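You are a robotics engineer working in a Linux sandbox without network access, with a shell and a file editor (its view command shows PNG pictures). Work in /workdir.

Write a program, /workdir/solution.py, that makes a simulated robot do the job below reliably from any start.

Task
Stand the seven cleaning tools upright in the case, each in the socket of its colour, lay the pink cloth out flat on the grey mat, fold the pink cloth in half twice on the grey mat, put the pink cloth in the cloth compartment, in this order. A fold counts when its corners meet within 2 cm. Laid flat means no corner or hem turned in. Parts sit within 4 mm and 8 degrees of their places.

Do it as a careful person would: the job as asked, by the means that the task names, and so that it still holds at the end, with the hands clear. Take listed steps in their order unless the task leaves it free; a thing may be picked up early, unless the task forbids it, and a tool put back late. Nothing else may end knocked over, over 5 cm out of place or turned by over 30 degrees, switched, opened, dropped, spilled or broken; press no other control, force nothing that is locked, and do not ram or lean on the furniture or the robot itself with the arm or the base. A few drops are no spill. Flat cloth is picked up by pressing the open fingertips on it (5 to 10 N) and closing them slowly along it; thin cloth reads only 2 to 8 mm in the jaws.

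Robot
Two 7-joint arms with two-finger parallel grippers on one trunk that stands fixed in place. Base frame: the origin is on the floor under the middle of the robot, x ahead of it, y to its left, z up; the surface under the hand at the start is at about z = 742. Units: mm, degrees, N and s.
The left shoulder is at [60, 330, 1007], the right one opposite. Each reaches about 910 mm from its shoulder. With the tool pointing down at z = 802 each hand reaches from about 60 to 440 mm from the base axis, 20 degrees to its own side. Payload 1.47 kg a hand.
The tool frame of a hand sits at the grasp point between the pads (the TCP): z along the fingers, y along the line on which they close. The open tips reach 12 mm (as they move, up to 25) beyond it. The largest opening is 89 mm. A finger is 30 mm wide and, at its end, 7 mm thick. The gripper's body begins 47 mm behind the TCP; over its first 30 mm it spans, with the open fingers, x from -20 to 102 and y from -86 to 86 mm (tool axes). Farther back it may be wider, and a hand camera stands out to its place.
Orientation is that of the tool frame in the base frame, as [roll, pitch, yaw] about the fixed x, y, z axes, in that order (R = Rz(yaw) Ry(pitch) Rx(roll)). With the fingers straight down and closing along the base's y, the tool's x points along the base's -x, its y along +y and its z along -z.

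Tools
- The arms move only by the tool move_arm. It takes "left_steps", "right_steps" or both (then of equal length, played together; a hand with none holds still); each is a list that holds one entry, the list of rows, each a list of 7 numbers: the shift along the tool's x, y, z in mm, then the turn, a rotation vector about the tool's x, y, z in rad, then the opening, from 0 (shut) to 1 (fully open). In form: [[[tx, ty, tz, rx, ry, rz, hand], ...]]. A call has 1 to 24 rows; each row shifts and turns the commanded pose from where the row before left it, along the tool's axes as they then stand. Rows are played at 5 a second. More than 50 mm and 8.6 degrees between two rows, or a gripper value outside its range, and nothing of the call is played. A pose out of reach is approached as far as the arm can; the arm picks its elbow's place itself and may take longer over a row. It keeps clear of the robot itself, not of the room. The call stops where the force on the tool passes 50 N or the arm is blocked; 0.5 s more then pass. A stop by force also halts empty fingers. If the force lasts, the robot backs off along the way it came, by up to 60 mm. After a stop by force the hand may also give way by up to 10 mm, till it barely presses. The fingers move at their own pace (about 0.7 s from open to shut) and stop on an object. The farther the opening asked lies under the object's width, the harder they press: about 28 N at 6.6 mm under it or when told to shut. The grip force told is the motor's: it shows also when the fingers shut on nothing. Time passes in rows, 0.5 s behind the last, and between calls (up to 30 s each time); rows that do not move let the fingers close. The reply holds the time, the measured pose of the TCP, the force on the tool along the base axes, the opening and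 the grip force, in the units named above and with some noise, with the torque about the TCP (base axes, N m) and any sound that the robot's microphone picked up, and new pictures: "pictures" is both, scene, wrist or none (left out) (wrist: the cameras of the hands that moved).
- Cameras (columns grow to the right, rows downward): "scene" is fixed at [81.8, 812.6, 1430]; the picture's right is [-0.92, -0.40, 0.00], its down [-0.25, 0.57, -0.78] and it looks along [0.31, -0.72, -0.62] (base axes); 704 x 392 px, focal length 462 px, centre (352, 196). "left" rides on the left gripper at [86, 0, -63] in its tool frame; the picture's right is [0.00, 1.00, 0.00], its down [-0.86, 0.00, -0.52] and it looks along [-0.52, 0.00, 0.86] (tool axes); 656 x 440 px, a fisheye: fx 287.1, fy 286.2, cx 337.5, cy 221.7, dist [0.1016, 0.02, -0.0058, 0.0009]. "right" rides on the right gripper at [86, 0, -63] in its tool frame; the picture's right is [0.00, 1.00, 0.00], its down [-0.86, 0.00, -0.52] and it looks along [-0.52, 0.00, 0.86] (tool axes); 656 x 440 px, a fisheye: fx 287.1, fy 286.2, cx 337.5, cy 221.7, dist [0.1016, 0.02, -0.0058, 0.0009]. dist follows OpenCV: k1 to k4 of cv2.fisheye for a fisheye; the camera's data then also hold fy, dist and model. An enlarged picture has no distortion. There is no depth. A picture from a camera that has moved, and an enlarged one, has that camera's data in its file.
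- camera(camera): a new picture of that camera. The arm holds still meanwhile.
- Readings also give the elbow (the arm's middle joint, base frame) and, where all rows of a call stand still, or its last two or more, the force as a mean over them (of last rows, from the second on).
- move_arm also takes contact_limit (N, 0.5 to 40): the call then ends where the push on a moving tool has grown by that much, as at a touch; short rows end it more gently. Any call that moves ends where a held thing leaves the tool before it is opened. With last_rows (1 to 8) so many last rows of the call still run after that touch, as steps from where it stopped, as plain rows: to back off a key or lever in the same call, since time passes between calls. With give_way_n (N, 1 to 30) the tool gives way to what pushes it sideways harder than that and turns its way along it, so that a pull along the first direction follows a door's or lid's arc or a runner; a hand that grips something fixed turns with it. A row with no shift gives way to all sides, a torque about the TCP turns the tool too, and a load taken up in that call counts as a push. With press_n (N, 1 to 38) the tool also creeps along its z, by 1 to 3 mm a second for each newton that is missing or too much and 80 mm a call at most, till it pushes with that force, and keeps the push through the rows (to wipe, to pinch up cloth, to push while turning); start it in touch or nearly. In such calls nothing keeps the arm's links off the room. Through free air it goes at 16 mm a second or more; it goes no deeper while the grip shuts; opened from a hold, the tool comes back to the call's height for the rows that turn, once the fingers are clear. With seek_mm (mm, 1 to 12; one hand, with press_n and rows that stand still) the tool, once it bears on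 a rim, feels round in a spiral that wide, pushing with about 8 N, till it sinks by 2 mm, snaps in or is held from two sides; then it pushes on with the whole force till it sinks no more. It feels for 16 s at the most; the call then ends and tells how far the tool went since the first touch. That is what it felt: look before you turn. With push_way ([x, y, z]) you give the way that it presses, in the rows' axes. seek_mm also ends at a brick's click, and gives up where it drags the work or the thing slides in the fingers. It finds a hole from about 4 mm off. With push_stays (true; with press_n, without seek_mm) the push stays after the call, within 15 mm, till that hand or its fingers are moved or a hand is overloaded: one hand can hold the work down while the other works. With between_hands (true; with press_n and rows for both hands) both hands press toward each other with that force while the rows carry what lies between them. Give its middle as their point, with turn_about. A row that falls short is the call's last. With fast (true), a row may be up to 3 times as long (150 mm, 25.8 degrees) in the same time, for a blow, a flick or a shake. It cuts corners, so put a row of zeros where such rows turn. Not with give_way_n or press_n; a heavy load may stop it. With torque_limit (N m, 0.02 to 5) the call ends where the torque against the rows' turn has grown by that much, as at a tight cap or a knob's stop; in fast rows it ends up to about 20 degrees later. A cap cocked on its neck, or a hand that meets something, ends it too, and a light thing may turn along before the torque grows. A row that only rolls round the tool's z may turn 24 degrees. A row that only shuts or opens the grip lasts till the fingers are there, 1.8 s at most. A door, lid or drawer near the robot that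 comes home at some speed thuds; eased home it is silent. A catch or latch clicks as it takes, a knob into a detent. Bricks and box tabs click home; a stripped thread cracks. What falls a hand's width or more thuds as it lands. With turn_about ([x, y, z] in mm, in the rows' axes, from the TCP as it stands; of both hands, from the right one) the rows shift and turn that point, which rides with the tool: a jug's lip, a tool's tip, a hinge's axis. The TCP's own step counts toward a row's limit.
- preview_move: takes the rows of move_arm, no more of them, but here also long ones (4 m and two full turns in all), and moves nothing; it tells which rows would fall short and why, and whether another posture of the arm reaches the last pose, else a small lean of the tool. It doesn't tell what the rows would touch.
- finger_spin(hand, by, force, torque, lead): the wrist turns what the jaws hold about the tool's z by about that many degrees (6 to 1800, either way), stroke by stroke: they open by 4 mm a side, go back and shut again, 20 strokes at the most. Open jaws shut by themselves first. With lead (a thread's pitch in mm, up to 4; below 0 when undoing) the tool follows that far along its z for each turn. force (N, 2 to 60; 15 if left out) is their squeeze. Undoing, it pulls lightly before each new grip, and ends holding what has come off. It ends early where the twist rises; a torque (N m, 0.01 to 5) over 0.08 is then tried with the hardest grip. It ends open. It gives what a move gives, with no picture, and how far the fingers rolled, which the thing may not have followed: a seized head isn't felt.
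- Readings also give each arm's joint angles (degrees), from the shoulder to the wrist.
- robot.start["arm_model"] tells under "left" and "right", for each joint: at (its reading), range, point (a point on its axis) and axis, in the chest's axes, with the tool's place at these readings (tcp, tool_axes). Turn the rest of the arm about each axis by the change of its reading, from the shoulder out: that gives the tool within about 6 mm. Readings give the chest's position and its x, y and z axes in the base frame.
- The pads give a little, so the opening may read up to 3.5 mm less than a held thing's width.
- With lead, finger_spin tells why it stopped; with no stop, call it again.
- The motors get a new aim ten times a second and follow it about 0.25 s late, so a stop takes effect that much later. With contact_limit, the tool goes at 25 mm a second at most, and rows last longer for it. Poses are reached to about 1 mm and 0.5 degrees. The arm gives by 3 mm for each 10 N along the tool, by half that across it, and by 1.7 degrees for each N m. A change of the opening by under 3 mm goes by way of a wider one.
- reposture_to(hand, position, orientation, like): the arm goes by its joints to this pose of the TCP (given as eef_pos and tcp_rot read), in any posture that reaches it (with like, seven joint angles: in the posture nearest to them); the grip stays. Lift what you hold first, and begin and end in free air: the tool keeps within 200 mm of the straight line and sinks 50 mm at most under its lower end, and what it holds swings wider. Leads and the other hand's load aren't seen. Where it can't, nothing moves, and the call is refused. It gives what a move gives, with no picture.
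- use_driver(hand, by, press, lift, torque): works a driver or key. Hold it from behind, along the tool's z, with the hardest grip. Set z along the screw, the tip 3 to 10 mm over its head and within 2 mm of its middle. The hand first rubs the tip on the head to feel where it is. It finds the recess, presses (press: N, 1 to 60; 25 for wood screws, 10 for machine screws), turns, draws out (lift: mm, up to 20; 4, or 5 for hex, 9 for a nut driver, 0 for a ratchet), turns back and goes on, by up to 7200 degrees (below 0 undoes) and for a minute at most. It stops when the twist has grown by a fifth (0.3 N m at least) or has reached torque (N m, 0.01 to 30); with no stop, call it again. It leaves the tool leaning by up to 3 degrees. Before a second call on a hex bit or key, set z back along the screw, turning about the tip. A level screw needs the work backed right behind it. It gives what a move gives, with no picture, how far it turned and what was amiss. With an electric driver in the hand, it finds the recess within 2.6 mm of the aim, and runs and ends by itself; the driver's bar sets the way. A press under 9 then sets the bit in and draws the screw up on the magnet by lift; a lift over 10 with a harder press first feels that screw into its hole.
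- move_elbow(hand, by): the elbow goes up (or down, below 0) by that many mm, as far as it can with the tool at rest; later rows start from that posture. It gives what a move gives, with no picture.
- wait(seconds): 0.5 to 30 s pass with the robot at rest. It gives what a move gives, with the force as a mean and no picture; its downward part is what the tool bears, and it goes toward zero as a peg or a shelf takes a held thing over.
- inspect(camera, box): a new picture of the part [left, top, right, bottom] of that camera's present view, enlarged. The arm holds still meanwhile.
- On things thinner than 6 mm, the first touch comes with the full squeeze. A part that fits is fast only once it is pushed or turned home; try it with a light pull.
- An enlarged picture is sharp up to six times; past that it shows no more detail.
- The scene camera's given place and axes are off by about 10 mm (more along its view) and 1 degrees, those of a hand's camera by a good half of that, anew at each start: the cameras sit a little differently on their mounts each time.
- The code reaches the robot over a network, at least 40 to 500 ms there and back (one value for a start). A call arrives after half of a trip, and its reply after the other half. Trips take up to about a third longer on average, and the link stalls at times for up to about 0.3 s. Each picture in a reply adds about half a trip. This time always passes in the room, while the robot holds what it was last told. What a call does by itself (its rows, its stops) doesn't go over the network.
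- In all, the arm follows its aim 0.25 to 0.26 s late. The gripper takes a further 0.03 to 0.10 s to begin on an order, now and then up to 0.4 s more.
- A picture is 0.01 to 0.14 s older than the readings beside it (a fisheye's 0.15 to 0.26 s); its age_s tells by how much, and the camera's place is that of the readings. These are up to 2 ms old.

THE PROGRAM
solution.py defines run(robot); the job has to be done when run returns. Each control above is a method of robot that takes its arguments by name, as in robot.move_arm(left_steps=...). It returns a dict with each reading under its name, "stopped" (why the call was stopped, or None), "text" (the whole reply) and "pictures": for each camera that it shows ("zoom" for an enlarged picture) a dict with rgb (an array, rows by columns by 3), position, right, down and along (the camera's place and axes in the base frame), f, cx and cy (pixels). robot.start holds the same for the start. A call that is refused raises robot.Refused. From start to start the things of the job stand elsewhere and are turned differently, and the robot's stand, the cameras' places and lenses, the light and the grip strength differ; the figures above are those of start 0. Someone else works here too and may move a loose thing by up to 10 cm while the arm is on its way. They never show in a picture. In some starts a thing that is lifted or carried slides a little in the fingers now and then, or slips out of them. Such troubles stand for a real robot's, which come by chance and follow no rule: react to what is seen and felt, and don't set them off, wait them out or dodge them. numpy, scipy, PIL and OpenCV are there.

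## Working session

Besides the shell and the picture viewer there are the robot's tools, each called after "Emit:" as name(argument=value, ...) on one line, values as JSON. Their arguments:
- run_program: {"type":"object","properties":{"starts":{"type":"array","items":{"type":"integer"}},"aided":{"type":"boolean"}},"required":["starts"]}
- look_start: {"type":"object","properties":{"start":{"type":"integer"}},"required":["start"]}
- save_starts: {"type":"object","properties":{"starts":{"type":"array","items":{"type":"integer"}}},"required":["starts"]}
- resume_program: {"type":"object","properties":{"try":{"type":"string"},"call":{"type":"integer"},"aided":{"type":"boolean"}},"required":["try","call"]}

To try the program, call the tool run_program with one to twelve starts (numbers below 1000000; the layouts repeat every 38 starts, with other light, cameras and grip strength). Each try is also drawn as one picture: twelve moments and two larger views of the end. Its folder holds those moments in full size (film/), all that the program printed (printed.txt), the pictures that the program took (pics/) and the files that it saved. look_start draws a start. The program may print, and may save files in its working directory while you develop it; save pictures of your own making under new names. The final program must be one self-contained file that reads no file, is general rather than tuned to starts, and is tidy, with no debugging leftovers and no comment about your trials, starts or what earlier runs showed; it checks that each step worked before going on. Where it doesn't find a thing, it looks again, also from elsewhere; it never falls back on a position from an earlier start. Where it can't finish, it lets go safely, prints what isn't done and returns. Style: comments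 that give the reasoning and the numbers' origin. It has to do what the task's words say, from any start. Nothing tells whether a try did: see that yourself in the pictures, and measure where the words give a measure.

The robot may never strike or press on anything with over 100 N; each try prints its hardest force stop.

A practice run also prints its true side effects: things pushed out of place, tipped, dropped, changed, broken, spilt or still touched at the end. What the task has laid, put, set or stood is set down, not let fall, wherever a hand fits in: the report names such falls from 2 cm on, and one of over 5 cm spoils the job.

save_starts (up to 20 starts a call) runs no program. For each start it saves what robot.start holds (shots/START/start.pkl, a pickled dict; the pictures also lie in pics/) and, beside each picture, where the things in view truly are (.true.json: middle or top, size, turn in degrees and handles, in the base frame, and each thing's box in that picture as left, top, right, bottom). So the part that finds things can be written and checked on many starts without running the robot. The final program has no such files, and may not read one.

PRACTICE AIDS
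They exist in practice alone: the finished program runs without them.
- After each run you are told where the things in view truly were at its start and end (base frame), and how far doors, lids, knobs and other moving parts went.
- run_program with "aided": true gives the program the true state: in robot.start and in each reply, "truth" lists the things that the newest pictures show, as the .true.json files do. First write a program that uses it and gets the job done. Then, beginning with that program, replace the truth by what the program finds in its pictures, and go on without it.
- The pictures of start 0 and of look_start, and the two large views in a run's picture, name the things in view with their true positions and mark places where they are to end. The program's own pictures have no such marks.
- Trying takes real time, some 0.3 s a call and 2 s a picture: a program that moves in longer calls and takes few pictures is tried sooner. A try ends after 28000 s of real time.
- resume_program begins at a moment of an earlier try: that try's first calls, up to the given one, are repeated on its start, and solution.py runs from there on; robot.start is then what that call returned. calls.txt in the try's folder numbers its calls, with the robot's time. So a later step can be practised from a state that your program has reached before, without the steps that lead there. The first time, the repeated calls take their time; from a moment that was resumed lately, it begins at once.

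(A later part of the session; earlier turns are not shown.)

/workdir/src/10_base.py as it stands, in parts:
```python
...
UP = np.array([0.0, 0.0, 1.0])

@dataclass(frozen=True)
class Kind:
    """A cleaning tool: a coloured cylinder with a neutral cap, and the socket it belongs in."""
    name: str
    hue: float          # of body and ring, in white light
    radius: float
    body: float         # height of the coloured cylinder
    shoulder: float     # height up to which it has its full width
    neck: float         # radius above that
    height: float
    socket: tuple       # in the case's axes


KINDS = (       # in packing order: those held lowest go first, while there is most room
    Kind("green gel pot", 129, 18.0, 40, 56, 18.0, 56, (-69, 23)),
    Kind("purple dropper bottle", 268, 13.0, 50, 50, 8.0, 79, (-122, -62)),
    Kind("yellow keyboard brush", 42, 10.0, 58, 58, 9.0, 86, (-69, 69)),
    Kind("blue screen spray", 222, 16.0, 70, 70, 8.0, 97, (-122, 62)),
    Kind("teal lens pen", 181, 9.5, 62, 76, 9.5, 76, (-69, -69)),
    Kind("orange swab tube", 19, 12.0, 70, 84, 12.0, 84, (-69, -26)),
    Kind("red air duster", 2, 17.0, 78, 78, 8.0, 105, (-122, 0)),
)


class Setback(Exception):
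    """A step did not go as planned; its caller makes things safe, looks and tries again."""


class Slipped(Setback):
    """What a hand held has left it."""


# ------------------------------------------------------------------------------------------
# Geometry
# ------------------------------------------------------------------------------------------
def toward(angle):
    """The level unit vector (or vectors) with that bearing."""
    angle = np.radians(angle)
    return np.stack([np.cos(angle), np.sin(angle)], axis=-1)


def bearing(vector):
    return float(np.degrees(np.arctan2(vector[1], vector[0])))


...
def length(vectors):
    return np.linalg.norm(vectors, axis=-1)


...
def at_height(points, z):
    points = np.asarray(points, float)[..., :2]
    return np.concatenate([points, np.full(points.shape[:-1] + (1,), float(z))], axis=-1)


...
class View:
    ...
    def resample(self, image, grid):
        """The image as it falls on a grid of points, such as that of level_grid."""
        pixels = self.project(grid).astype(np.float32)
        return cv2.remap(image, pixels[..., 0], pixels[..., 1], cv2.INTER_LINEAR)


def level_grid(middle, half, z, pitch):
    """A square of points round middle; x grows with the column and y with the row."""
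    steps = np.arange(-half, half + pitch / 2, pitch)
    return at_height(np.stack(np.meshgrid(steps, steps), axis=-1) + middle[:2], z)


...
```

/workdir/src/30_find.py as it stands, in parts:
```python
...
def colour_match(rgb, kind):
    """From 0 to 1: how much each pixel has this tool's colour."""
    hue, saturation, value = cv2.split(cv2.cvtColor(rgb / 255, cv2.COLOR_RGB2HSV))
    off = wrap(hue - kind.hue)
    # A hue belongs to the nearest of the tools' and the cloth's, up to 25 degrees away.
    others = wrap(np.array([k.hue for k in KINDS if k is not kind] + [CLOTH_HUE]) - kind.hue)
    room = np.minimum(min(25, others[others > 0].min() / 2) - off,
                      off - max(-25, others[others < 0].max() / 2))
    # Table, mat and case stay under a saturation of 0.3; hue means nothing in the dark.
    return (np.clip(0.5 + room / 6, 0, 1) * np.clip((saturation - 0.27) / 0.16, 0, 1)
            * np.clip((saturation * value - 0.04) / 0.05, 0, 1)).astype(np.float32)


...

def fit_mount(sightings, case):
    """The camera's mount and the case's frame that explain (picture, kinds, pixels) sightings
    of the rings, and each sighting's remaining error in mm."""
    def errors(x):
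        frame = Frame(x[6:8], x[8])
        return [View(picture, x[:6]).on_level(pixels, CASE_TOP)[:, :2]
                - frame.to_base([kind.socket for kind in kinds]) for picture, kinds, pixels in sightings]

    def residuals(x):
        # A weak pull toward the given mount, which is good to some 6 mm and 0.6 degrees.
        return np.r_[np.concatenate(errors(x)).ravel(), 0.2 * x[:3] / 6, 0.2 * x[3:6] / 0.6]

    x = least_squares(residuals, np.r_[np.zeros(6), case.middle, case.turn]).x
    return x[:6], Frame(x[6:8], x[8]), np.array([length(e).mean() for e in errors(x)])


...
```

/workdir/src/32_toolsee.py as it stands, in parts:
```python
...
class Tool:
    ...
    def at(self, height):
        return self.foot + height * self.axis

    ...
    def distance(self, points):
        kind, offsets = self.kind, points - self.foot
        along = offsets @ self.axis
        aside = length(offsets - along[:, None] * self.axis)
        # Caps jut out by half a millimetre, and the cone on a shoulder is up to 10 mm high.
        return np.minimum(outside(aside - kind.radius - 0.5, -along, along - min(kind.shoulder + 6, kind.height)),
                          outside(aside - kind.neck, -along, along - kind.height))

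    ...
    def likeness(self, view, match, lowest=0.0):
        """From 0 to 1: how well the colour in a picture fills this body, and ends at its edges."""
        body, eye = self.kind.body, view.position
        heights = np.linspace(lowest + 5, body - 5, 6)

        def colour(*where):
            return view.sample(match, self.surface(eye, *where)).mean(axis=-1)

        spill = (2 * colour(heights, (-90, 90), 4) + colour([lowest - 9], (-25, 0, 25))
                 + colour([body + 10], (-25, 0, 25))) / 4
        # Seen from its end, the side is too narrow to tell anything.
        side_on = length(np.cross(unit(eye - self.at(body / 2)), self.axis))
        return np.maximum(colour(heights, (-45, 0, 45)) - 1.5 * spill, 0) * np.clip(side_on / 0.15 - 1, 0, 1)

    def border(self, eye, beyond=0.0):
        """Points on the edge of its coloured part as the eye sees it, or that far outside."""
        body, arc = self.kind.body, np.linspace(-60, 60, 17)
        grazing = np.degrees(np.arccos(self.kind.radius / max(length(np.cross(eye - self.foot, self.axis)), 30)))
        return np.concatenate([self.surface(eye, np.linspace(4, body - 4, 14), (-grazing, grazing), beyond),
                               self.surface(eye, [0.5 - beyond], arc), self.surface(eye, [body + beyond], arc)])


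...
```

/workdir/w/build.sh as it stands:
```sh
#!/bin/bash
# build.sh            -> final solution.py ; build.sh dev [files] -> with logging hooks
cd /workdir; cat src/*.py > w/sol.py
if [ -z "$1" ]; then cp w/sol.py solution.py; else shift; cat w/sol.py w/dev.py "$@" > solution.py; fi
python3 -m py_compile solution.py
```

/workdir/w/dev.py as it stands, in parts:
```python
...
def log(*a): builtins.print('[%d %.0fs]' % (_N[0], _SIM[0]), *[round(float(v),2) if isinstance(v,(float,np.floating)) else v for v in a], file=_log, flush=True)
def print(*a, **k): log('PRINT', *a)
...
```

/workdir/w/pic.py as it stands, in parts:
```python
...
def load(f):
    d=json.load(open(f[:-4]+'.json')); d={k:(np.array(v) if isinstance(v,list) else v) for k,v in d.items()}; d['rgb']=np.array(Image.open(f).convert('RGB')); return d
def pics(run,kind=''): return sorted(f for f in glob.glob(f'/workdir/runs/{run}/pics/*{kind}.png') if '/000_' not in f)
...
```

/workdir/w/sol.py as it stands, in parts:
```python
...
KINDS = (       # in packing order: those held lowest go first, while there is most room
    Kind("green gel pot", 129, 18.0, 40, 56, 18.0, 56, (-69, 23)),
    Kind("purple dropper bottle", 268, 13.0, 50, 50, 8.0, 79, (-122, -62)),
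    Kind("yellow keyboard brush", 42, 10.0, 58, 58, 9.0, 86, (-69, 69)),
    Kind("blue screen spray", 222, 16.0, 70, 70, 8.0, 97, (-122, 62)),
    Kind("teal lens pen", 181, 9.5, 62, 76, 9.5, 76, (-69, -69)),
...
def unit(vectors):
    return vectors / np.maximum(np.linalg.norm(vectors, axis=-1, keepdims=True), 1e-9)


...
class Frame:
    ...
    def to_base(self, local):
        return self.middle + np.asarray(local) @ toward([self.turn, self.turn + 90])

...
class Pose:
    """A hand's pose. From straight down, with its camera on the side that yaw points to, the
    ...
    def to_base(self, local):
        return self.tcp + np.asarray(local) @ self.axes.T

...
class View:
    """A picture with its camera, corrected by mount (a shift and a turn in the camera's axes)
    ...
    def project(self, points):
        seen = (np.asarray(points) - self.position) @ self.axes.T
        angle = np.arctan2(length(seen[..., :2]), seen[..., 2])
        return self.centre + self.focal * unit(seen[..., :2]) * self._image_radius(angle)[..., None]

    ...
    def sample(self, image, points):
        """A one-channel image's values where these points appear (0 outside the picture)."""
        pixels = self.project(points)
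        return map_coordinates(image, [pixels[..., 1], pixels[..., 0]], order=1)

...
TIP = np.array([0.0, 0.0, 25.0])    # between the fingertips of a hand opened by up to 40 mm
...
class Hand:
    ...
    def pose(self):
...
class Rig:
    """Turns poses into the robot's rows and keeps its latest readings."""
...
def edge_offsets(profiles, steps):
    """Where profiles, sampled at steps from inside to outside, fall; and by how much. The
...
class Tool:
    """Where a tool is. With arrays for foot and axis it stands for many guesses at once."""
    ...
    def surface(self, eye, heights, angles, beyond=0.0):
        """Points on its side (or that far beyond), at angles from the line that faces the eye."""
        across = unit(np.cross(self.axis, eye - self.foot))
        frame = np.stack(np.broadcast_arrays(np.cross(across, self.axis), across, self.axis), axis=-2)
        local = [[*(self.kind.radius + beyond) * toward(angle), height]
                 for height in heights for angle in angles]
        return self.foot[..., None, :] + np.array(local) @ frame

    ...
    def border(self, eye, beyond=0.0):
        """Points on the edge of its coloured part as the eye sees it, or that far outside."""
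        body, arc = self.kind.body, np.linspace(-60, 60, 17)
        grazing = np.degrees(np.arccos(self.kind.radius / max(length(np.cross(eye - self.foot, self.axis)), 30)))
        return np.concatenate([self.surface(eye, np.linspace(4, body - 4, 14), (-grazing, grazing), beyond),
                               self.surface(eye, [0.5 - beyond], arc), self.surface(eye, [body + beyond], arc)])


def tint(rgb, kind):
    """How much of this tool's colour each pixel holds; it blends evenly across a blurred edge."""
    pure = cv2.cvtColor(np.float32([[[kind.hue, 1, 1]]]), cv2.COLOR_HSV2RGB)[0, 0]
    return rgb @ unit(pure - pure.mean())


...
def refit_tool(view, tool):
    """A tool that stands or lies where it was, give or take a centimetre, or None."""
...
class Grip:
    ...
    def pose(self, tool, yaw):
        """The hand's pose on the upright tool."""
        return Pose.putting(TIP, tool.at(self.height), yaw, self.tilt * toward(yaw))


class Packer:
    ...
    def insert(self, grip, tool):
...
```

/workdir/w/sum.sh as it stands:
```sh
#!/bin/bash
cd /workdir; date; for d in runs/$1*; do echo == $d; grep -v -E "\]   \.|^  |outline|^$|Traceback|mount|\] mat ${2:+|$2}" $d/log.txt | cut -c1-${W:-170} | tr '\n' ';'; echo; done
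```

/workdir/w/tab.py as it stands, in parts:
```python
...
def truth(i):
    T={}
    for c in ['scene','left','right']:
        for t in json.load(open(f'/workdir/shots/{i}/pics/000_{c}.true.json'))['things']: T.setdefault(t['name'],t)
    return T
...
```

```bash
cd /workdir && sed -i 's/^def terr.*/def terr(t): return None if t is None else str((t.at(t.kind.height \/ 2) - TRUTH[t.kind.name]["centre"]) if t.kind.name in TRUTH else t.foot) + ("" if t.upright else "LYING" + str(t.axis))/' w/dev.py; w/sum.sh 010 | sed -e "s/(array(//g; s/), '')//g; s/\[[0-9]* [0-9]*s\]   spot \([a-z]*\)[a-z ]*/\1 /g; s/  */ /g"; tail -22 runs/010_start3/log.txt | grep -E "^\[" | cut -c1-200; python3 w/mont.py 4 400 010_start0:zoom:-1: 010_start4:zoom:-1: 010_start1:zoom:-1: 010_start2:zoom:-1: 010_start3:zoom:-3: 010_start11:zoom:-1:
```

```text
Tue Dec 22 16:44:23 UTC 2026
== runs/010_start0
[48 76s] case True 7 [541.1 179.6] 1.46;green 3 [3.6, 5.6, 0. ];purple 3 [-2.4, 8.6, 0.5];yellow 3 [1.6, 1.6, 0. ];blue 3 [-1.4, -0.4, 0.5];teal 3 [-2.4, 0.6, 0. ];orange 3 [-1.4, 0.6, 0. ];red 3 [-1.4, 1.6, 0.5];[48 76s] grip left 0 [40.4 24.4] [115.3 -17.4];[51 83s] refit green gel pot [-3.9 -4.9 0. ] [-0.3, 0.6, 0. ];[59 94s] case True 5 [540.8 180.5] 1.47;[60 94s] held green gel pot [-1.3, -2.1, 5.3]), np.float64(-5.579883847294068));[65 116s] inserted green gel pot [ 2.2 1. 20.7];<run_path>.Setback: the green gel pot did not go into its socket;
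== runs/010_start1
[48 86s] case True 7 [655.7 244.9] -17.03;green 3 [-6.7, -4.1, 0. ];purple 3 [-3.7, -2.1, 0.5];yellow 3 [-1.7, 2.9, 0. ];blue 3 [-1.7, -2.1, 0.5];teal 3 [-4.7, -2.1, 0. ];orange 3 [ 0.3, -0.1, 0. ];red 3 [-2.7, -2.1, 0.5];[48 86s] grip left 0 [28.3 11.5] [111.6 -4.6];[51 93s] refit green gel pot None None;<run_path>.Setback: the green gel pot is no longer where it was;
== runs/010_start11
<run_path>.Setback: the right hand can't get a view of [761. 524. 770.];
== runs/010_start13
[48 70s] case True 7 [453.2 232.7] 76.08;green 3 None;purple 3 [ 1.1, -3.7, 0.5];yellow 3 [-0.9, -1.7, 0. ];blue 3 [-5.9, 1.3, 0.5];teal 3 [-3.9, 3.3, 0. ];orange 3 [ 0.1, -1.7, 0. ];red 3 [-2.9, 1.3, 0.5];[57 81s] case True 7 [453.2 232.7] 76.07;green 6 [-4.9, -0.7, 0. ];purple 6 [ 1.1, -6.7, 0.5];yellow 6 [-0.9, -1.7, 0. ];blue 6 [-5.9, -1.7, 0.5];teal 6 [-3.9, 0.3, 0. ];orange 6 [ 0.1, -1.7, 0. ];red 6 [-2.9, -1.7, 0.5];[57 81s] grip left 20 [ 36.6 -76.5] [51. -0.1];[60 91s] refit green gel pot None None;<run_path>.Setback: the green gel pot is no longer where it was;
== runs/010_start2
[48 81s] case True 3 [667.8 284.1] 95.22;green 3 [ 1.3, -2.8, 0. ];purple 3 [-7.7, -1.8, 0.5];yellow 3 [-1.7, -0.8, 0. ];blue 3 [ -6.7, 11. , -32. ]), array([-0.7, 0.7, 0. ]));teal 3 [-3.7, 1.2, 0. ];orange 3 [-0.7, 1.2, 0. ];red 3 [-4.7, -1.8, 0.5];[48 81s] grip left 0 [23.6 5.3] [ 63.2 -11.2];[51 88s] refit green gel pot None None;<run_path>.Setback: the green gel pot is no longer where it was;
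== runs/010_start3
[48 76s] case True 7 [671.7 312.9] 12.32;green 3 None;purple 3 [-6.9, -3.7, 0.5];yellow 3 [-1.9, 0.3, 0. ];blue 3 [-3.9, -2.7, 0.5];teal 3 [ 0.1, -0.7, 0. ];orange 3 [-0.9, -0.7, 0. ];red 3 [-1.9, -1.7, 0.5];[57 88s] case True 7 [671.7 312.9] 12.31;green 6 [1.1, 3.3, 0. ];purple 6 [-6.9, -0.7, 0.5];yellow 6 [-1.9, 0.3, 0. ];blue 6 [-3.9, 0.3, 0.5];teal 6 [0.1, 5.3, 0. ];orange 6 [-3.9, -3.7, 0. ];red 6 [-1.9, -1.7, 0.5];[57 88s] grip left 0 [18.1 63.6] [94.5 -1. ];[60 98s] refit green gel pot [-2.2 -4.4 0. ] [-1.1, -1.2, 0. ];[68 110s] case True 5 [672.7 313.9] 12.27;[69 110s] held green gel pot [-0.8, -0.3, 2.9]), np.float64(-5.112967247727));<run_path>.Setback: stopped in row 3 (left hand): it sank and bears again, or is held from two sides; the commanded pose is now the measured one;
== runs/010_start4
[48 72s] case True 7 [717.2 303.6] 44.04;green 3 [-2.6, 0.7, 0. ];purple 3 [-7.6, 2.7, 0.5];yellow 3 [-3.6, -1.3, 0. ];blue 3 [-1.6, 0.7, 0.5];teal 3 [-3.6, -0.3, 0. ];orange 3 [-0.6, 0.7, 0. ];red 3 [-2.6, 4.7, 0.5];[48 72s] grip left 0 [24.5 45.4] [106.4 -5.6];[51 79s] refit green gel pot [ 0.2 -0.4 0. ] [-2.3, 0.3, 0. ];[59 90s] case True 5 [716.5 303. ] 44.08;[60 90s] held green gel pot [-5. , -2. , 13.6]), np.float64(-6.192483250320214));[65 114s] inserted green gel pot [ 1. -1.4 15.6];<run_path>.Setback: the green gel pot did not go into its socket;
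== runs/010_start5
[48 85s] case True 3 [718.9 251.5] 79.89;green 3 [3.6, 2.8, 0. ];purple 3 [-3.4, -7.2, 0.5];yellow 3 [0.6, 0.8, 0. ];blue 3 [-0.4, -2.2, 0.5];teal 3 [-1.4, -2.2, 0. ];orange 3 [-0.4, -1.2, 0. ];red 3 [-0.4, -0.2, 0.5];[48 85s] grip left 0 [ 25.9 -19.3] [ 79.6 -12.9];[51 92s] refit green gel pot [-4.6 -2.3 0. ] [-1. , 0.5, 0. ];[59 106s] case True 6 [718.9 249.8] 79.85;[60 106s] held green gel pot [-1.4, -1. , 8.2]), np.float64(-6.795650521765571));[65 130s] inserted green gel pot [ 1.8 0.2 15.7];<run_path>.Setback: the green gel pot did not go into its socket;
[66 109s]   . move 14  4r L [599.9 321.3 859.2] F[-0.7 -0.5 -0.5] g36.4/28 J[-20  22  23 109 -11  51   8]  
[68 110s]   case True 5 [672.7 313.9] 12.27
[69 110s]   held green gel pot (array([-0.8, -0.3,  2.9]), np.float64(-5.112967247727))
[70 112s]   . move 2  1r L [606.7 319.5 836.8] F[0.  0.6 0.2] g36.4/27 J[-18  28  22 102 -12  57   8]  
[71 113s]   . move 1  1r L [605.7 322.1 837. ] F[ 0.2  0.  -0.4] g36.4/27 J[-18  28  22 102 -12  57   8]  
[72 114s]   . move 1  1r L [606.8 320.8 837.7] F[-0.3  0.1 -0.3] g36.4/27 J[-18  28  22 102 -12  57   8]  
[73 116s]   . move 20 {'contact_limit': 4} 2r L [607.9 320.3 829.1] F[0.  0.1 0.6] g36.4/27 J[-18  29  22 102 -12  56   8]  stopped in row 7 (left hand): the force on the tool changed by as much as wa
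[74 123s]   . move 3 {'press_n': 6, 'seek_mm': 4, 'push_way': [0.09063258019778168, -3.2634485391813683e-17, 0.9958843986159702]} 9r L [604.9 323.5 805.9] F[-0.4 -0.4 -0.4] g36.4/28 J[-18  32  21 102 
[74 123s] Traceback (most recent call last):
```

View /workdir/w/a.png

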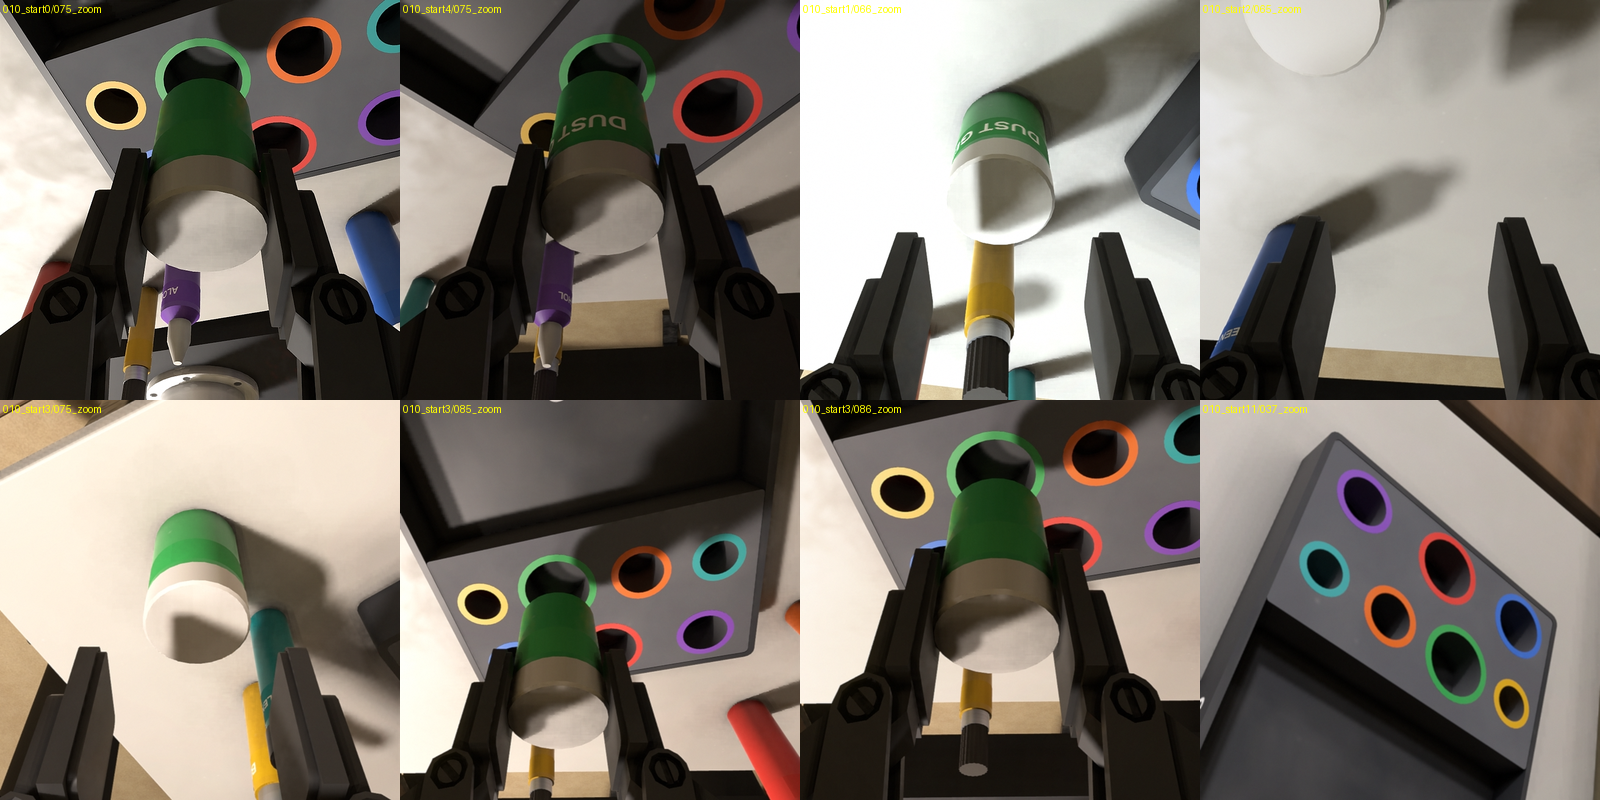

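```bash
cd /workdir && cat > w/rv.py <<'E'
"""views of a run with its mounts"""
import sys,re,glob; sys.path.insert(0,'/workdir/w')
from sol import *; from pic import load,pics; from tab import truth
np.set_printoptions(precision=2,suppress=True,linewidth=220)
def mounts(run):
    m=[np.array(eval(x)) for x in re.findall(r'mount (\[.*?\])',open(f'/workdir/runs/{run}/log.txt').read())]; return m
def handpose(f,s):
    import pickle,types
    rig=Rig(types.SimpleNamespace(start=pickle.load(open(f'/workdir/shots/{s%38}/start.pkl','rb')))); h=rig.left; v=View(load(f),np.zeros(6))
    axes=v.axes.T@h.camera_axes; p=Pose(v.position-axes@h.camera_at,0); p.__dict__['axes']=axes; return p
E
cat > w/t5.py <<'E'
from rv import *
ims=[]
for s in (0,3,4,5):
    run=f'010_start{s}'; f=pics(run,'zoom')[-1]; v=View(load(f),mounts(run)[0]); p=handpose(f,s); k=KINDS[0]; print(mounts(run)[0])
    t=Tool(k,p.to_base([0,0,25+34]),-p.axes[:,2]); eye=v.position
    pts=t.border(eye); sight,out=unit(eye-pts),t.border(eye,1.)-pts; out=unit(out-sight*np.sum(out*sight,axis=1,keepdims=True)); steps=np.linspace(-3,3,61)
    o,fall=edge_offsets(v.sample(tint(v.rgb,k),pts[:,None]+steps[:,None]*out[:,None]),steps)
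    for a,b in ((0,14),(14,28),(28,45),(45,62)): print('  ',o[a:b].round(1))
    im=v.picture['rgb'][...,::-1].copy()
    for q in v.project(pts): cv2.circle(im,tuple(q.round().astype(int).tolist()),1,(0,0,255),-1)
    ims.append(im[60:460,180:480])
cv2.imwrite('a.png',np.hstack(ims))
E
cd w && python3 t5.py; grep -h mount ../runs/010_*/log.txt | cut -c1-200
```

```text
[-0.28 -4.5  -5.43  0.26  0.14 -0.07]
   [-0.1 -0.1 -0.2 -0.2  1.5 -0.2  0.5 -0.2 -0.4 -0.2 -0.7 -0.6 -0.6 -0.5]
   [-0.1 -0.3  0.1 -0.4  0.  -0.5 -0.8 -0.7 -0.6 -1.   0.9 -0.9 -0.5  1.7]
   [-2.2  1.4  0.4  0.1  0.  -0.  -0.1 -0.2 -0.1 -0.3 -0.3 -0.4 -0.4 -0.5 -0.7  0.5  0.9]
   [-0.1  0.7  1.1  1.4  1.7  1.8  1.9  2.   2.   2.1  2.1  2.1  1.9  1.5  1.4  0.6 -1. ]
[-0.44 -7.92 -9.6  -0.09  0.46  0.09]
   [-1.2  1.7  0.1  1.7 -1.   1.6 -1.4  1.6 -1.3  1.2 -1.5  1.3 -1.7  1.1]
   [-1.4  1.1 -1.1  1.1 -1.   0.4 -0.9  0.  -1.2 -0.3 -0.6 -0.2  2.5 -1.7]
   [-2.8 -0.3  1.4 -0.3 -0.   0.1  0.2  0.3  0.5  0.7  0.7  1.   1.   1.3  1.6  2.2 -2.8]
   [-0.2 -0.1  1.5  1.8  2.   2.   1.9  1.7  1.8  1.6  1.5  1.2  1.1  0.6  0.2 -0.1 -0.4]
[-1.82 -0.04  0.52 -0.23 -0.18 -0.2 ]
   [-0.6 -0.4 -1.  -0.5 -0.5 -0.2  0.  -0.2  0.2 -0.2  0.5 -0.2  0.5  0.1]
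   [ 0.6 -0.9  1.2 -0.7  2.   0.  -1.   1.4 -2.8 -0.6 -1.4  1.9 -1.3 -1.9]
   [-2.6 -1.9  2.3  1.2  0.2 -2.1  2.4  1.8  1.9  2.3  2.1  2.2  2.1  2.3 -2.8 -2.8  1.2]
   [-2.6 -2.6 -2.2 -2.6 -2.3 -2.1 -2.1 -1.9 -1.9 -1.8 -1.8 -1.6 -1.8 -1.7 -1.7 -2.  -2.7]
[-2.36  3.34 -6.43 -0.49  0.02 -0.43]
   [ 0.2 -0.8  0.8 -0.8  0.8 -0.8  0.1 -0.8  0.6 -0.7  1.3 -0.9  1.3 -1.1]
   [ 1.5 -1.2 -0.7 -1.3  0.3 -1.   0.6 -1.3  0.9 -1.6 -1.3 -1.  -2.6  1.1]
   [ 1.8  2.2  1.9  1.6  1.   1.   0.4  0.5  0.3  0.1  0.  -0.1 -0.1 -0.4  2.8 -2.8 -2.8]
   [-1.2 -0.6  0.1  0.5  1.2  1.1  1.2  1.4  1.6  1.6  2.   2.1  2.   1.9  0.5 -0.8 -0.9]
[21 36s] mount [-0.28, -4.5, -5.43, 0.26, 0.14, -0.07] [540.9 180.1] 1.45 err [0.03, 0.11, 0.09, 0.13, 0.09] [7, 7, 7, 7, 7]
[35 59s] mount [-2.34, -5.97, 9.36, -0.35, 0.42, 0.4] [540.3 179.9] 1.68 err [0.12, 0.1, 0.04, 0.11] [7, 7, 7, 7]
[21 40s] mount [0.88, -0.5, -10.19, 0.21, 0.2, -0.34] [655.7 244.7] -17.01 err [0.18, 0.11, 0.12, 0.07, 0.19] [7, 7, 7, 7, 7]
[35 67s] mount [1.24, 2.97, -7.27, -0.22, -0.04, 0.08] [653.9 243.6] -17.35 err [0.14, 0.14, 0.09, 0.12] [7, 7, 7, 7]
[21 35s] mount [-4.98, 0.14, 1.01, -0.36, -0.32, -0.15] [750.8 429.2] -95.89 err [0.15, 0.09, 0.12, 0.04, 0.18] [7, 7, 7, 7, 7]
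[21 34s] mount [-3.71, -5.02, -0.97, -0.29, -0.84, -0.6] [452.  232.1] 76.13 err [0.14, 0.1, 0.11, 0.09, 0.12] [7, 7, 7, 7, 7]
[35 55s] mount [-4.32, -3.82, 3.64, -0.44, 0.17, 0.15] [453.5 230.5] 75.39 err [0.02, 0.04, 0.03, 0.03] [7, 7, 7, 7]
[21 39s] mount [0.72, 1.4, -3.07, 0.48, 0.19, -0.01] [668.3 285.5] 95.05 err [0.1, 0.16, 0.14, 0.16, 0.09] [7, 7, 7, 7, 7]
[35 63s] mount [-1.46, -9.07, -0.75, 0.33, -0.26, -0.15] [669.3 284.7] 94.95 err [0.07, 0.05, 0.04, 0.07] [7, 7, 7, 7]
[21 35s] mount [-0.44, -7.92, -9.6, -0.09, 0.46, 0.09] [672.5 313.6] 12.31 err [0.11, 0.06, 0.07, 0.07, 0.15] [7, 7, 7, 7, 7]
[35 58s] mount [0.7, 2.76, 1.2, -0.08, -0.11, 0.15] [673.6 313.7] 12.18 err [0.09, 0.1, 0.07, 0.1] [7, 7, 7, 7]
[21 35s] mount [-1.82, -0.04, 0.52, -0.23, -0.18, -0.2] [716.5 303. ] 44.07 err [0.08, 0.04, 0.06, 0.07, 0.17] [7, 7, 7, 7, 7]
[35 57s] mount [1.81, 3.2, 3.19, 0.44, -0.62, -0.38] [717.  301.2] 43.86 err [0.14, 0.14, 0.1, 0.14] [7, 7, 7, 7]
[21 40s] mount [-2.36, 3.34, -6.43, -0.49, 0.02, -0.43] [718.4 250. ] 79.89 err [0.17, 0.17, 0.17, 0.14, 0.19] [7, 7, 7, 7, 7]
[35 66s] mount [4.56, 7.54, -3.34, -0.1, -0.65, -0.13] [717.8 249.8] 79.54 err [0.09, 0.1, 0.07, 0.1] [7, 7, 7, 7]
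```

View /workdir/w/a.png

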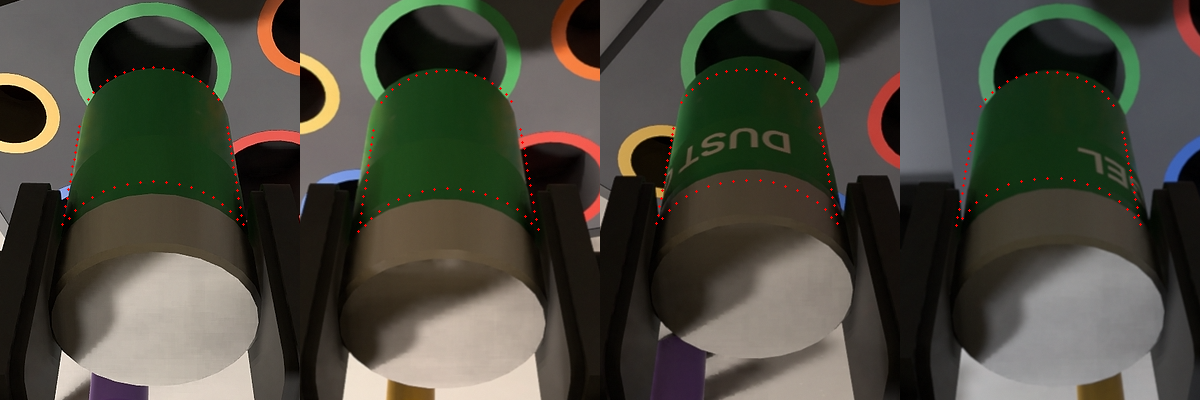

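```bash
cd /workdir/w && cat > t6.py <<'E'
from rv import *
M={1:[1.51,.13,-9.85,.32,.03,-.09],6:[-2.75,2.17,-9.16,.32,.08,-.21],34:[5.12,2.8,-10.74,-.24,-.18,-.42]}
rows=[]
for s in (1,6,34):
    T=truth(s); V=[View(load(f),np.array(M[s])) for f in pics(f'007_start{s}','zoom')[11:18]]; ims=[]
    for k in KINDS:
        c=np.array(T[k.name]['centre']); v=min(V,key=lambda v:np.linalg.norm((v.project(c)-v.size/2)/v.size))
        t=refit_tool(v,Tool(k,at_height(c,740),UP)) or Tool(k,at_height(c,740),UP)
        hs=np.arange(90,-6,-.2); an=np.linspace(-100,100,70)
        im=v.resample(v.rgb,t.surface(v.position,hs,an).reshape(len(hs),len(an),3)).astype('u1')[...,::-1].copy()
        for h in range(0,90,2):
            y=int((90-h)*5); cv2.line(im,(33,y),(37 if h%10 else 48,y),(0,255,255))
        ims.append(im); print(s,k.name[:5],(t.foot-c)[:2],end='')
    rows.append(np.hstack(ims)); print()
cv2.imwrite('a.png',np.hstack(rows))
E
python3 t6.py
```

```text
1 green [-1.61  0.77]1 purpl [0. 0.]1 yello [-0.47  0.37]1 blue  [-3.03  2.18]1 teal  [-0.74  0.1 ]1 orang [-0.67  0.51]1 red a [-0.35  0.41]
6 green [-2.93 -1.04]6 purpl [0. 0.]6 yello [-1.84  0.17]6 blue  [-4.22  1.2 ]6 teal  [-1.85 -0.88]6 orang [-2.78  0.47]6 red a [-2.28 -0.23]
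34 green [-1.24 -0.82]34 purpl [1.   0.49]34 yello [-0.2  -0.79]34 blue  [0.3  0.02]34 teal  [0.4  0.78]34 orang [0.03 0.29]34 red a [0.16 0.06]
```

View /workdir/w/a.png

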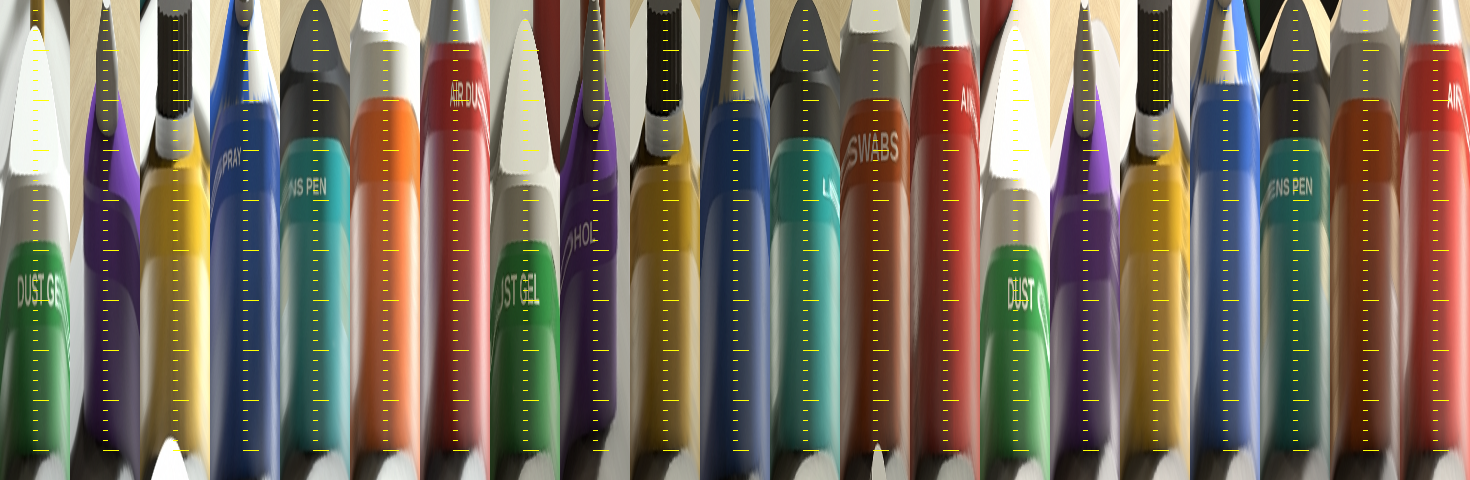

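```bash
cd /workdir/w && cat > t6.py <<'E'
from rv import *
from scipy.signal import find_peaks
M={1:[1.51,.13,-9.85,.32,.03,-.09],6:[-2.75,2.17,-9.16,.32,.08,-.21],34:[5.12,2.8,-10.74,-.24,-.18,-.42]}
P={'green':[(18,1.5),(18.5,44),(18.5,54.5),(17,56)],'purpl':[(13,1.5),(13,52.5),(7.5,59),(7.5,68),(2.5,79)],'yello':[(10,1.5),(10,56.5),(8.5,58),(8.5,66),(8,86)],
'blue ':[(16,1.5),(16,74),(8,82),(8,87),(6,87),(6,96),(5,97)],'teal ':[(9.5,1.5),(10,62),(10,74.5),(8.5,76)],'orang':[(12,1.5),(12.5,72),(12.5,82.5),(11,84)],'red a':[(17,1.5),(17,82),(8,90),(8,95),(6,95),(6,104),(5,105)]}
rows=[]
for s in (6,):
    T=truth(s); V=[View(load(f),np.array(M[s])) for f in pics(f'007_start{s}','zoom')[11:18]]; ims=[]
    for k in KINDS:
        c=np.array(T[k.name]['centre']); v=min(V,key=lambda v:np.linalg.norm((v.project(c)-v.size/2)/v.size)); pr=P[k.name[:5]]
        g=cv2.GaussianBlur(v.rgb,(0,0),1.2); G=np.sqrt((cv2.Sobel(g,-1,1,0)**2+cv2.Sobel(g,-1,0,1)**2).sum(2))**.5
        b=bearing(v.position-c); circ=lambda r,h,a: at_height(c[:2]+r*toward(b+a),740+h)
        top=circ(*pr[-1],np.arange(0,360,6)); off=level_grid(np.zeros(2),3,0,.1).reshape(-1,3)
        e=off[v.sample(G,top[None]+off[:,None]).sum(1).argmax()]; print(k.name,e); c=c+e
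        d=unit((c-v.position)[:2]); side=np.array([d[1],-d[0],0]); S=6
        u,z=np.meshgrid(np.arange(-k.radius-3,k.radius+3,1/S),np.arange(112,-28,-1/S)); im=v.resample(v.rgb,np.r_[c[:2],740]+u[...,None]*side+z[...,None]*UP); im=(255*(im/255)**.7).astype('u1')[...,::-1].copy()
        for i,(r,h) in enumerate(pr):
            for q in circ(r,h,np.arange(-90,91,15) if i<len(pr)-1 else np.arange(0,360,20)):
                q=v.position+(q-v.position)*((c-v.position)[:2]@d)/((q-v.position)[:2]@d); cv2.circle(im,(int(round(((q-c)@side+k.radius+3)*S)),int(round((852-q[2])*S))),1,(255,0,255),-1)
        ims.append(im)
    rows.append(np.hstack(ims))
cv2.imwrite('a.png',np.vstack(rows))
E
python3 t6.py
```

```text
green gel pot [-1.6 -1.   0. ]
purple dropper bottle [-1.8 -0.1  0. ]
yellow keyboard brush [-0.8 -0.1  0. ]
blue screen spray [-1.8  0.4  0. ]
teal lens pen [-1.1 -1.4  0. ]
orange swab tube [-1.8 -0.6  0. ]
red air duster [-1.2  0.3  0. ]
```

View /workdir/w/a.png

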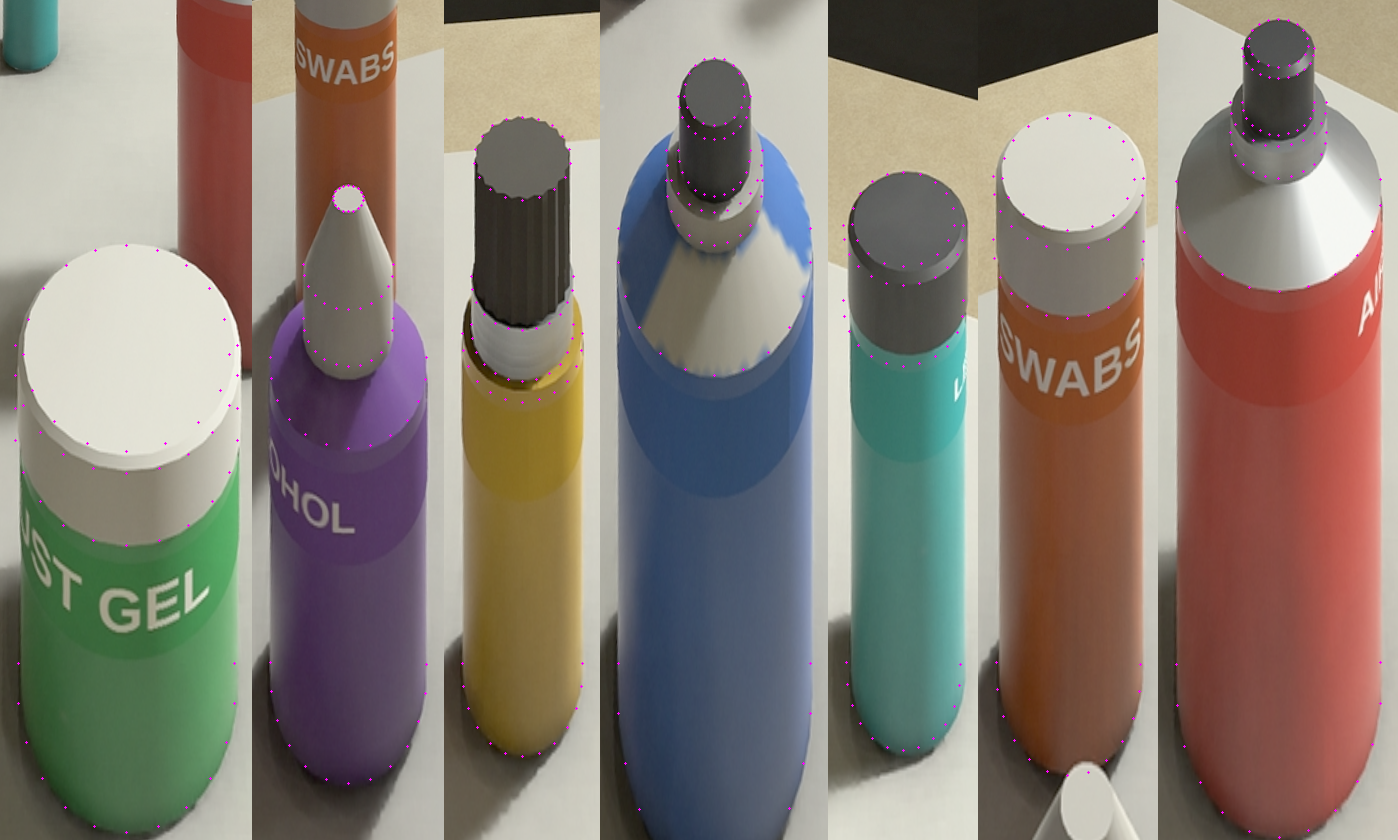

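```bash
cd /workdir && python3 - <<'E'
s=open('src/10_base.py').read()
a=s.index('@dataclass(frozen=True)\nclass Kind'); b=s.index('class Setback')
s=s[:a]+'''@dataclass(frozen=True)
class Kind:
    """A cleaning tool: a coloured cylinder with a neutral top, and the socket it belongs in."""
    name: str
    hue: float          # of body and ring, in white light
    socket: tuple       # in the case's axes
    radius: float
    rims: tuple         # (radius, height) of each edge round it, from the top of the body up

    @property
    def body(self):
        return self.rims[0][1]

    @property
    def height(self):
        return self.rims[-1][1]

    @property
    def shoulder(self):
        """The height up to which it has its full width."""
        return max(height for radius, height in self.rims if radius >= self.radius)


KINDS = (       # in packing order: those held lowest go first, while there is most room
    Kind("green gel pot", 129, (-69, 23), 18, ((18.3, 44), (18.3, 54.5), (16.8, 56))),
    Kind("purple dropper bottle", 268, (-122, -62), 13, ((13, 52), (7, 58.5), (7, 68), (2.5, 79))),
    Kind("yellow keyboard brush", 42, (-69, 69), 10, ((10, 58), (8.2, 66), (8, 86))),
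    Kind("blue screen spray", 222, (-122, 62), 16, ((16, 74), (8, 82), (6, 86), (6, 96), (5, 97))),
    Kind("teal lens pen", 181, (-69, -69), 9.5, ((9.8, 64), (9.8, 74.5), (8.3, 76))),
    Kind("orange swab tube", 19, (-69, -26), 12, ((12.3, 72), (12.3, 82.5), (10.8, 84))),
    Kind("red air duster", 2, (-122, 0), 17, ((17, 82), (8, 90), (6, 94), (6, 104), (5, 105))),
)


'''+s[b:]
open('src/10_base.py','w').write(s)

s=open('src/30_find.py').read()
s=s.replace('''    # Table, mat and case stay under a saturation of 0.3; hue means nothing in the dark.
    return (np.clip(0.5 + room / 6, 0, 1) * np.clip((saturation - 0.27) / 0.16, 0, 1)
            * np.clip((saturation * value - 0.04) / 0.05, 0, 1)).astype(np.float32)
''','''    # The bluish mat and warm shadows reach a saturation of 0.3, other greys half of that.
    # In the dark, hue means nothing.
    grey = 0.27 if kind.hue < 60 or 200 < kind.hue < 240 else 0.15
    return (np.clip(0.5 + room / 6, 0, 1) * np.clip((saturation - grey) / 0.12, 0, 1)
            * np.clip((saturation * value - 0.03) / 0.04, 0, 1)).astype(np.float32)
''')
s=s.replace('''def fit_mount(sightings, case):''','''def fit_mount(sightings, case, doubt):''').replace('''each sighting's remaining error in mm."""''','''each sighting's remaining error. The case is known to doubt mm."""''')
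s=s.replace('''0.2 * x[:3] / 6, 0.2 * x[3:6] / 0.6]''','''0.2 * x[:3] / 6, 0.2 * x[3:6] / 0.6,
                     0.2 * (x[6:8] - case.middle) / doubt]''')
open('src/30_find.py','w').write(s)

s=open('src/32_toolsee.py').read()
s=s.replace('''        # Caps jut out by half a millimetre, and the cone on a shoulder is up to 10 mm high.
''','''        # Caps jut out a little; on a shoulder sits a low cone, and then a neck of up to 8.5 mm.
''').replace('kind.neck','8.5')
s=s.replace('''        spill = (2 * colour(heights, (-90, 90), 4) + colour([lowest - 9], (-25, 0, 25))
                 + colour([body + 10], (-25, 0, 25))) / 4
''','''        spill = (2 * colour(heights, (-90, 90), 4) + colour([lowest - 9], (-25, 0, 25), 4)
                 + view.sample(match, self.at(self.kind.height - 4))) / 4
''')
a=s.index('    def border(')
s=s[:a]+'''    def edges(self, eye):
        """Points on the edges that the eye sees, and for each a direction along its edge."""
        rims = ((self.kind.radius, 1.0), *self.kind.rims)
        aside, above = length(np.cross(eye - self.foot, self.axis)), (eye - self.foot) @ self.axis
        points, further = [], []
        for (radius, height), (next_radius, next_height) in zip(rims, (*rims[1:], (0, 0))):
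            beyond = radius - self.kind.radius
            arc = np.linspace(-70, 70, 15) if next_radius or above < height else np.arange(0, 360, 15)
            points.append(self.surface(eye, [height], arc[:15] if next_radius else np.resize(arc, 24), beyond))
            further.append(self.surface(eye, [height], (arc[:15] if next_radius else np.resize(arc, 24)) + 1, beyond))
            if abs(next_radius - radius) < 0.5:     # a straight side, with its two outlines
                grazing = np.degrees(np.arccos(min(radius / aside, 0.9)))
                heights = np.arange(height + 2, next_height - 1, 3)
                points.append(self.surface(eye, heights, (-grazing, grazing), beyond))
                further.append(points[-1] + self.axis)
        return np.concatenate(points), np.concatenate(further) - np.concatenate(points)


def fit_tool(view, place, doubts):
    """The tool's exact pose in a close picture, or None if it is not there. place(x) gives the
    pose for a few numbers x, each of which is expected within its doubt of zero. The pose is
    the one whose edges cross the most contrast, searched in ever finer grids."""
    eye, count = view.position, len(doubts)
    kind = place(np.zeros(count)).kind
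    channels = cv2.split(np.log(cv2.GaussianBlur(view.rgb, (0, 0), 1.0) + 25))
    grid = np.array(list(itertools.product(np.linspace(-1, 1, {2: 41, 3: 21, 4: 13}[count]), repeat=count)))
    x = np.zeros(count)
    for reach in (12.0, 4.0, 1.5, 0.5):
        points, along = place(x).edges(eye)
        across = unit(np.cross(eye - points, along))
        steps = np.arange(-2 * reach - 1, 2 * reach + 1, 0.1)
        lines = points[:, None] + steps[:, None] * across[:, None]
        slopes = [gaussian_filter1d(view.sample(channel, lines), 2, order=1) / 0.1 for channel in channels]
        contrast = np.tanh(np.linalg.norm(slopes, axis=0) / 0.5)     # so that no edge outshouts the rest
        contrast = gaussian_filter1d(maximum_filter1d(contrast, 1 + 2 * int(reach / 2)), reach / 2)
        # How far each edge moves with each number; the grid is spread evenly over such moves.
        rates = np.stack([np.sum((place(x + step).edges(eye)[0] - points) * across, axis=1)
                          for step in np.eye(count)])
        spread = rates @ rates.T / len(points) + np.diag((4 / np.array(doubts)) ** 2)
        changes = reach * grid @ np.linalg.inv(np.linalg.cholesky(spread))
        cells = np.clip(np.rint((changes @ rates - steps[0]) / 0.1).astype(int), 0, len(steps) - 1)
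        scores = contrast[np.arange(len(points)), cells].mean(axis=1)
        scores -= 0.01 * np.sum(((x + changes) / doubts) ** 2, axis=1)
        x = x + changes[np.argmax(scores)]
    log('    fit', x, scores.max(), place(x).likeness(view, colour_match(view.rgb, kind)))
    found = scores.max() > 0.3 and place(x).likeness(view, colour_match(view.rgb, kind)) > 0.15
    return place(x) if found else None


def refit_tool(view, tool):
    """A tool that stands or lies where it was, give or take a centimetre, or None."""
    if tool.upright:
        return fit_tool(view, lambda x: Tool(tool.kind, tool.foot + [*x, 0], UP), (10, 10))
    half = tool.kind.body / 2

    def place(x):
        axis = at_height(toward(bearing(tool.axis) + x[2]), 0)
        return Tool(tool.kind, tool.at(half) + [x[0], x[1], 0] - half * axis, axis)

    return fit_tool(view, place, (10, 10, 15))


def refit_held(view, tool, pose):
    """A held tool as it really sits: between flat pads it can slide and pivot, and across
    them it seems a little off by what is left of the camera's error."""
    pivot = (pose.to_base(TIP) - tool.foot) @ tool.axis

    def place(x):
        axis = Rotation.from_rotvec(x[3] * pose.axes[:, 1], degrees=True).apply(tool.axis)
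        return Tool(tool.kind, tool.at(pivot) + pose.axes @ x[:3] - pivot * axis, axis)

    return fit_tool(view, place, (4, 1, 8, 8))


'''
open('src/32_toolsee.py','w').write(s)
E
w/build.sh; cd w; cat > t7.py <<'E'
from rv import *; import sol,time
def lg(n,x,a,b): print(' %s %.2f/%.2f'%(x.round(1) if len(x)>2 else '',a,b),end='')
sol.log=lg
M={1:[1.51,.13,-9.85,.32,.03,-.09],6:[-2.75,2.17,-9.16,.32,.08,-.21],34:[5.12,2.8,-10.74,-.24,-.18,-.42]}
for s in (1,6,34):
    T=truth(s); V=[View(load(f),np.array(M[s]),np.array([1.04,1,.95])) for f in pics(f'007_start{s}','zoom')[11:18]]
    for k in KINDS:
        c=np.array(T[k.name]['centre']); v=min(V,key=lambda v:np.linalg.norm((v.project(c)-v.size/2)/v.size))
        t=refit_tool(v,Tool(k,at_height(c+[7,-6,0],740),UP)); print('',t and (t.foot-c)[:2].round(1),end=' |')
    refit_tool(v,Tool(k,at_height(c+[7,-30,0],740),UP)); print()
for s in (0,3,4,5):
    run=f'010_start{s}'; f=pics(run,'zoom')[-1]; v=View(load(f),mounts(run)[0]); p=handpose(f,s); k=KINDS[0]
    t0=time.time(); refit_held(v,Tool(k,p.to_base([0,0,25+34]),-p.axes[:,2]),p); print(time.time()-t0)
for s,i in ((0,-3),(3,-3),(4,-3),(5,-3),(1,-1),(2,-1),(13,-1)):
    run=f'010_start{s}'; v=View(load(pics(run,'zoom')[i]),mounts(run)[0]); c=np.array(truth(s)[k.name]['centre']); t=refit_tool(v,Tool(k,at_height(c+[7,-6,0],740),UP)); print('',t and (t.foot-c)[:2].round(1),end=' |')
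E
python3 t7.py
```

```text
Traceback (most recent call last):
  File "/workdir/w/t7.py", line 9, in <module>
    t=refit_tool(v,Tool(k,at_height(c+[7,-6,0],740),UP)); print('',t and (t.foot-c)[:2].round(1),end=' |')
  File "/workdir/w/sol.py", line 658, in refit_tool
    return fit_tool(view, lambda x: Tool(tool.kind, tool.foot + [*x, 0], UP), (10, 10))
  File "/workdir/w/sol.py", line 650, in fit_tool
    log('    fit', x, scores.max(), place(x).likeness(view, colour_match(view.rgb, kind)))
                                    ~~~~~~~~~~~~~~~~~^^^^^^^^^^^^^^^^^^^^^^^^^^^^^^^^^^^^
  File "/workdir/w/sol.py", line 601, in likeness
    + view.sample(match, self.at(self.kind.height - 4))) / 4
      ~~~~~~~~~~~^^^^^^^^^^^^^^^^^^^^^^^^^^^^^^^^^^^^^^
  File "/workdir/w/sol.py", line 204, in sample
    return map_coordinates(image, [pixels[..., 1], pixels[..., 0]], order=1)
RuntimeError: input and output rank must be > 0
```

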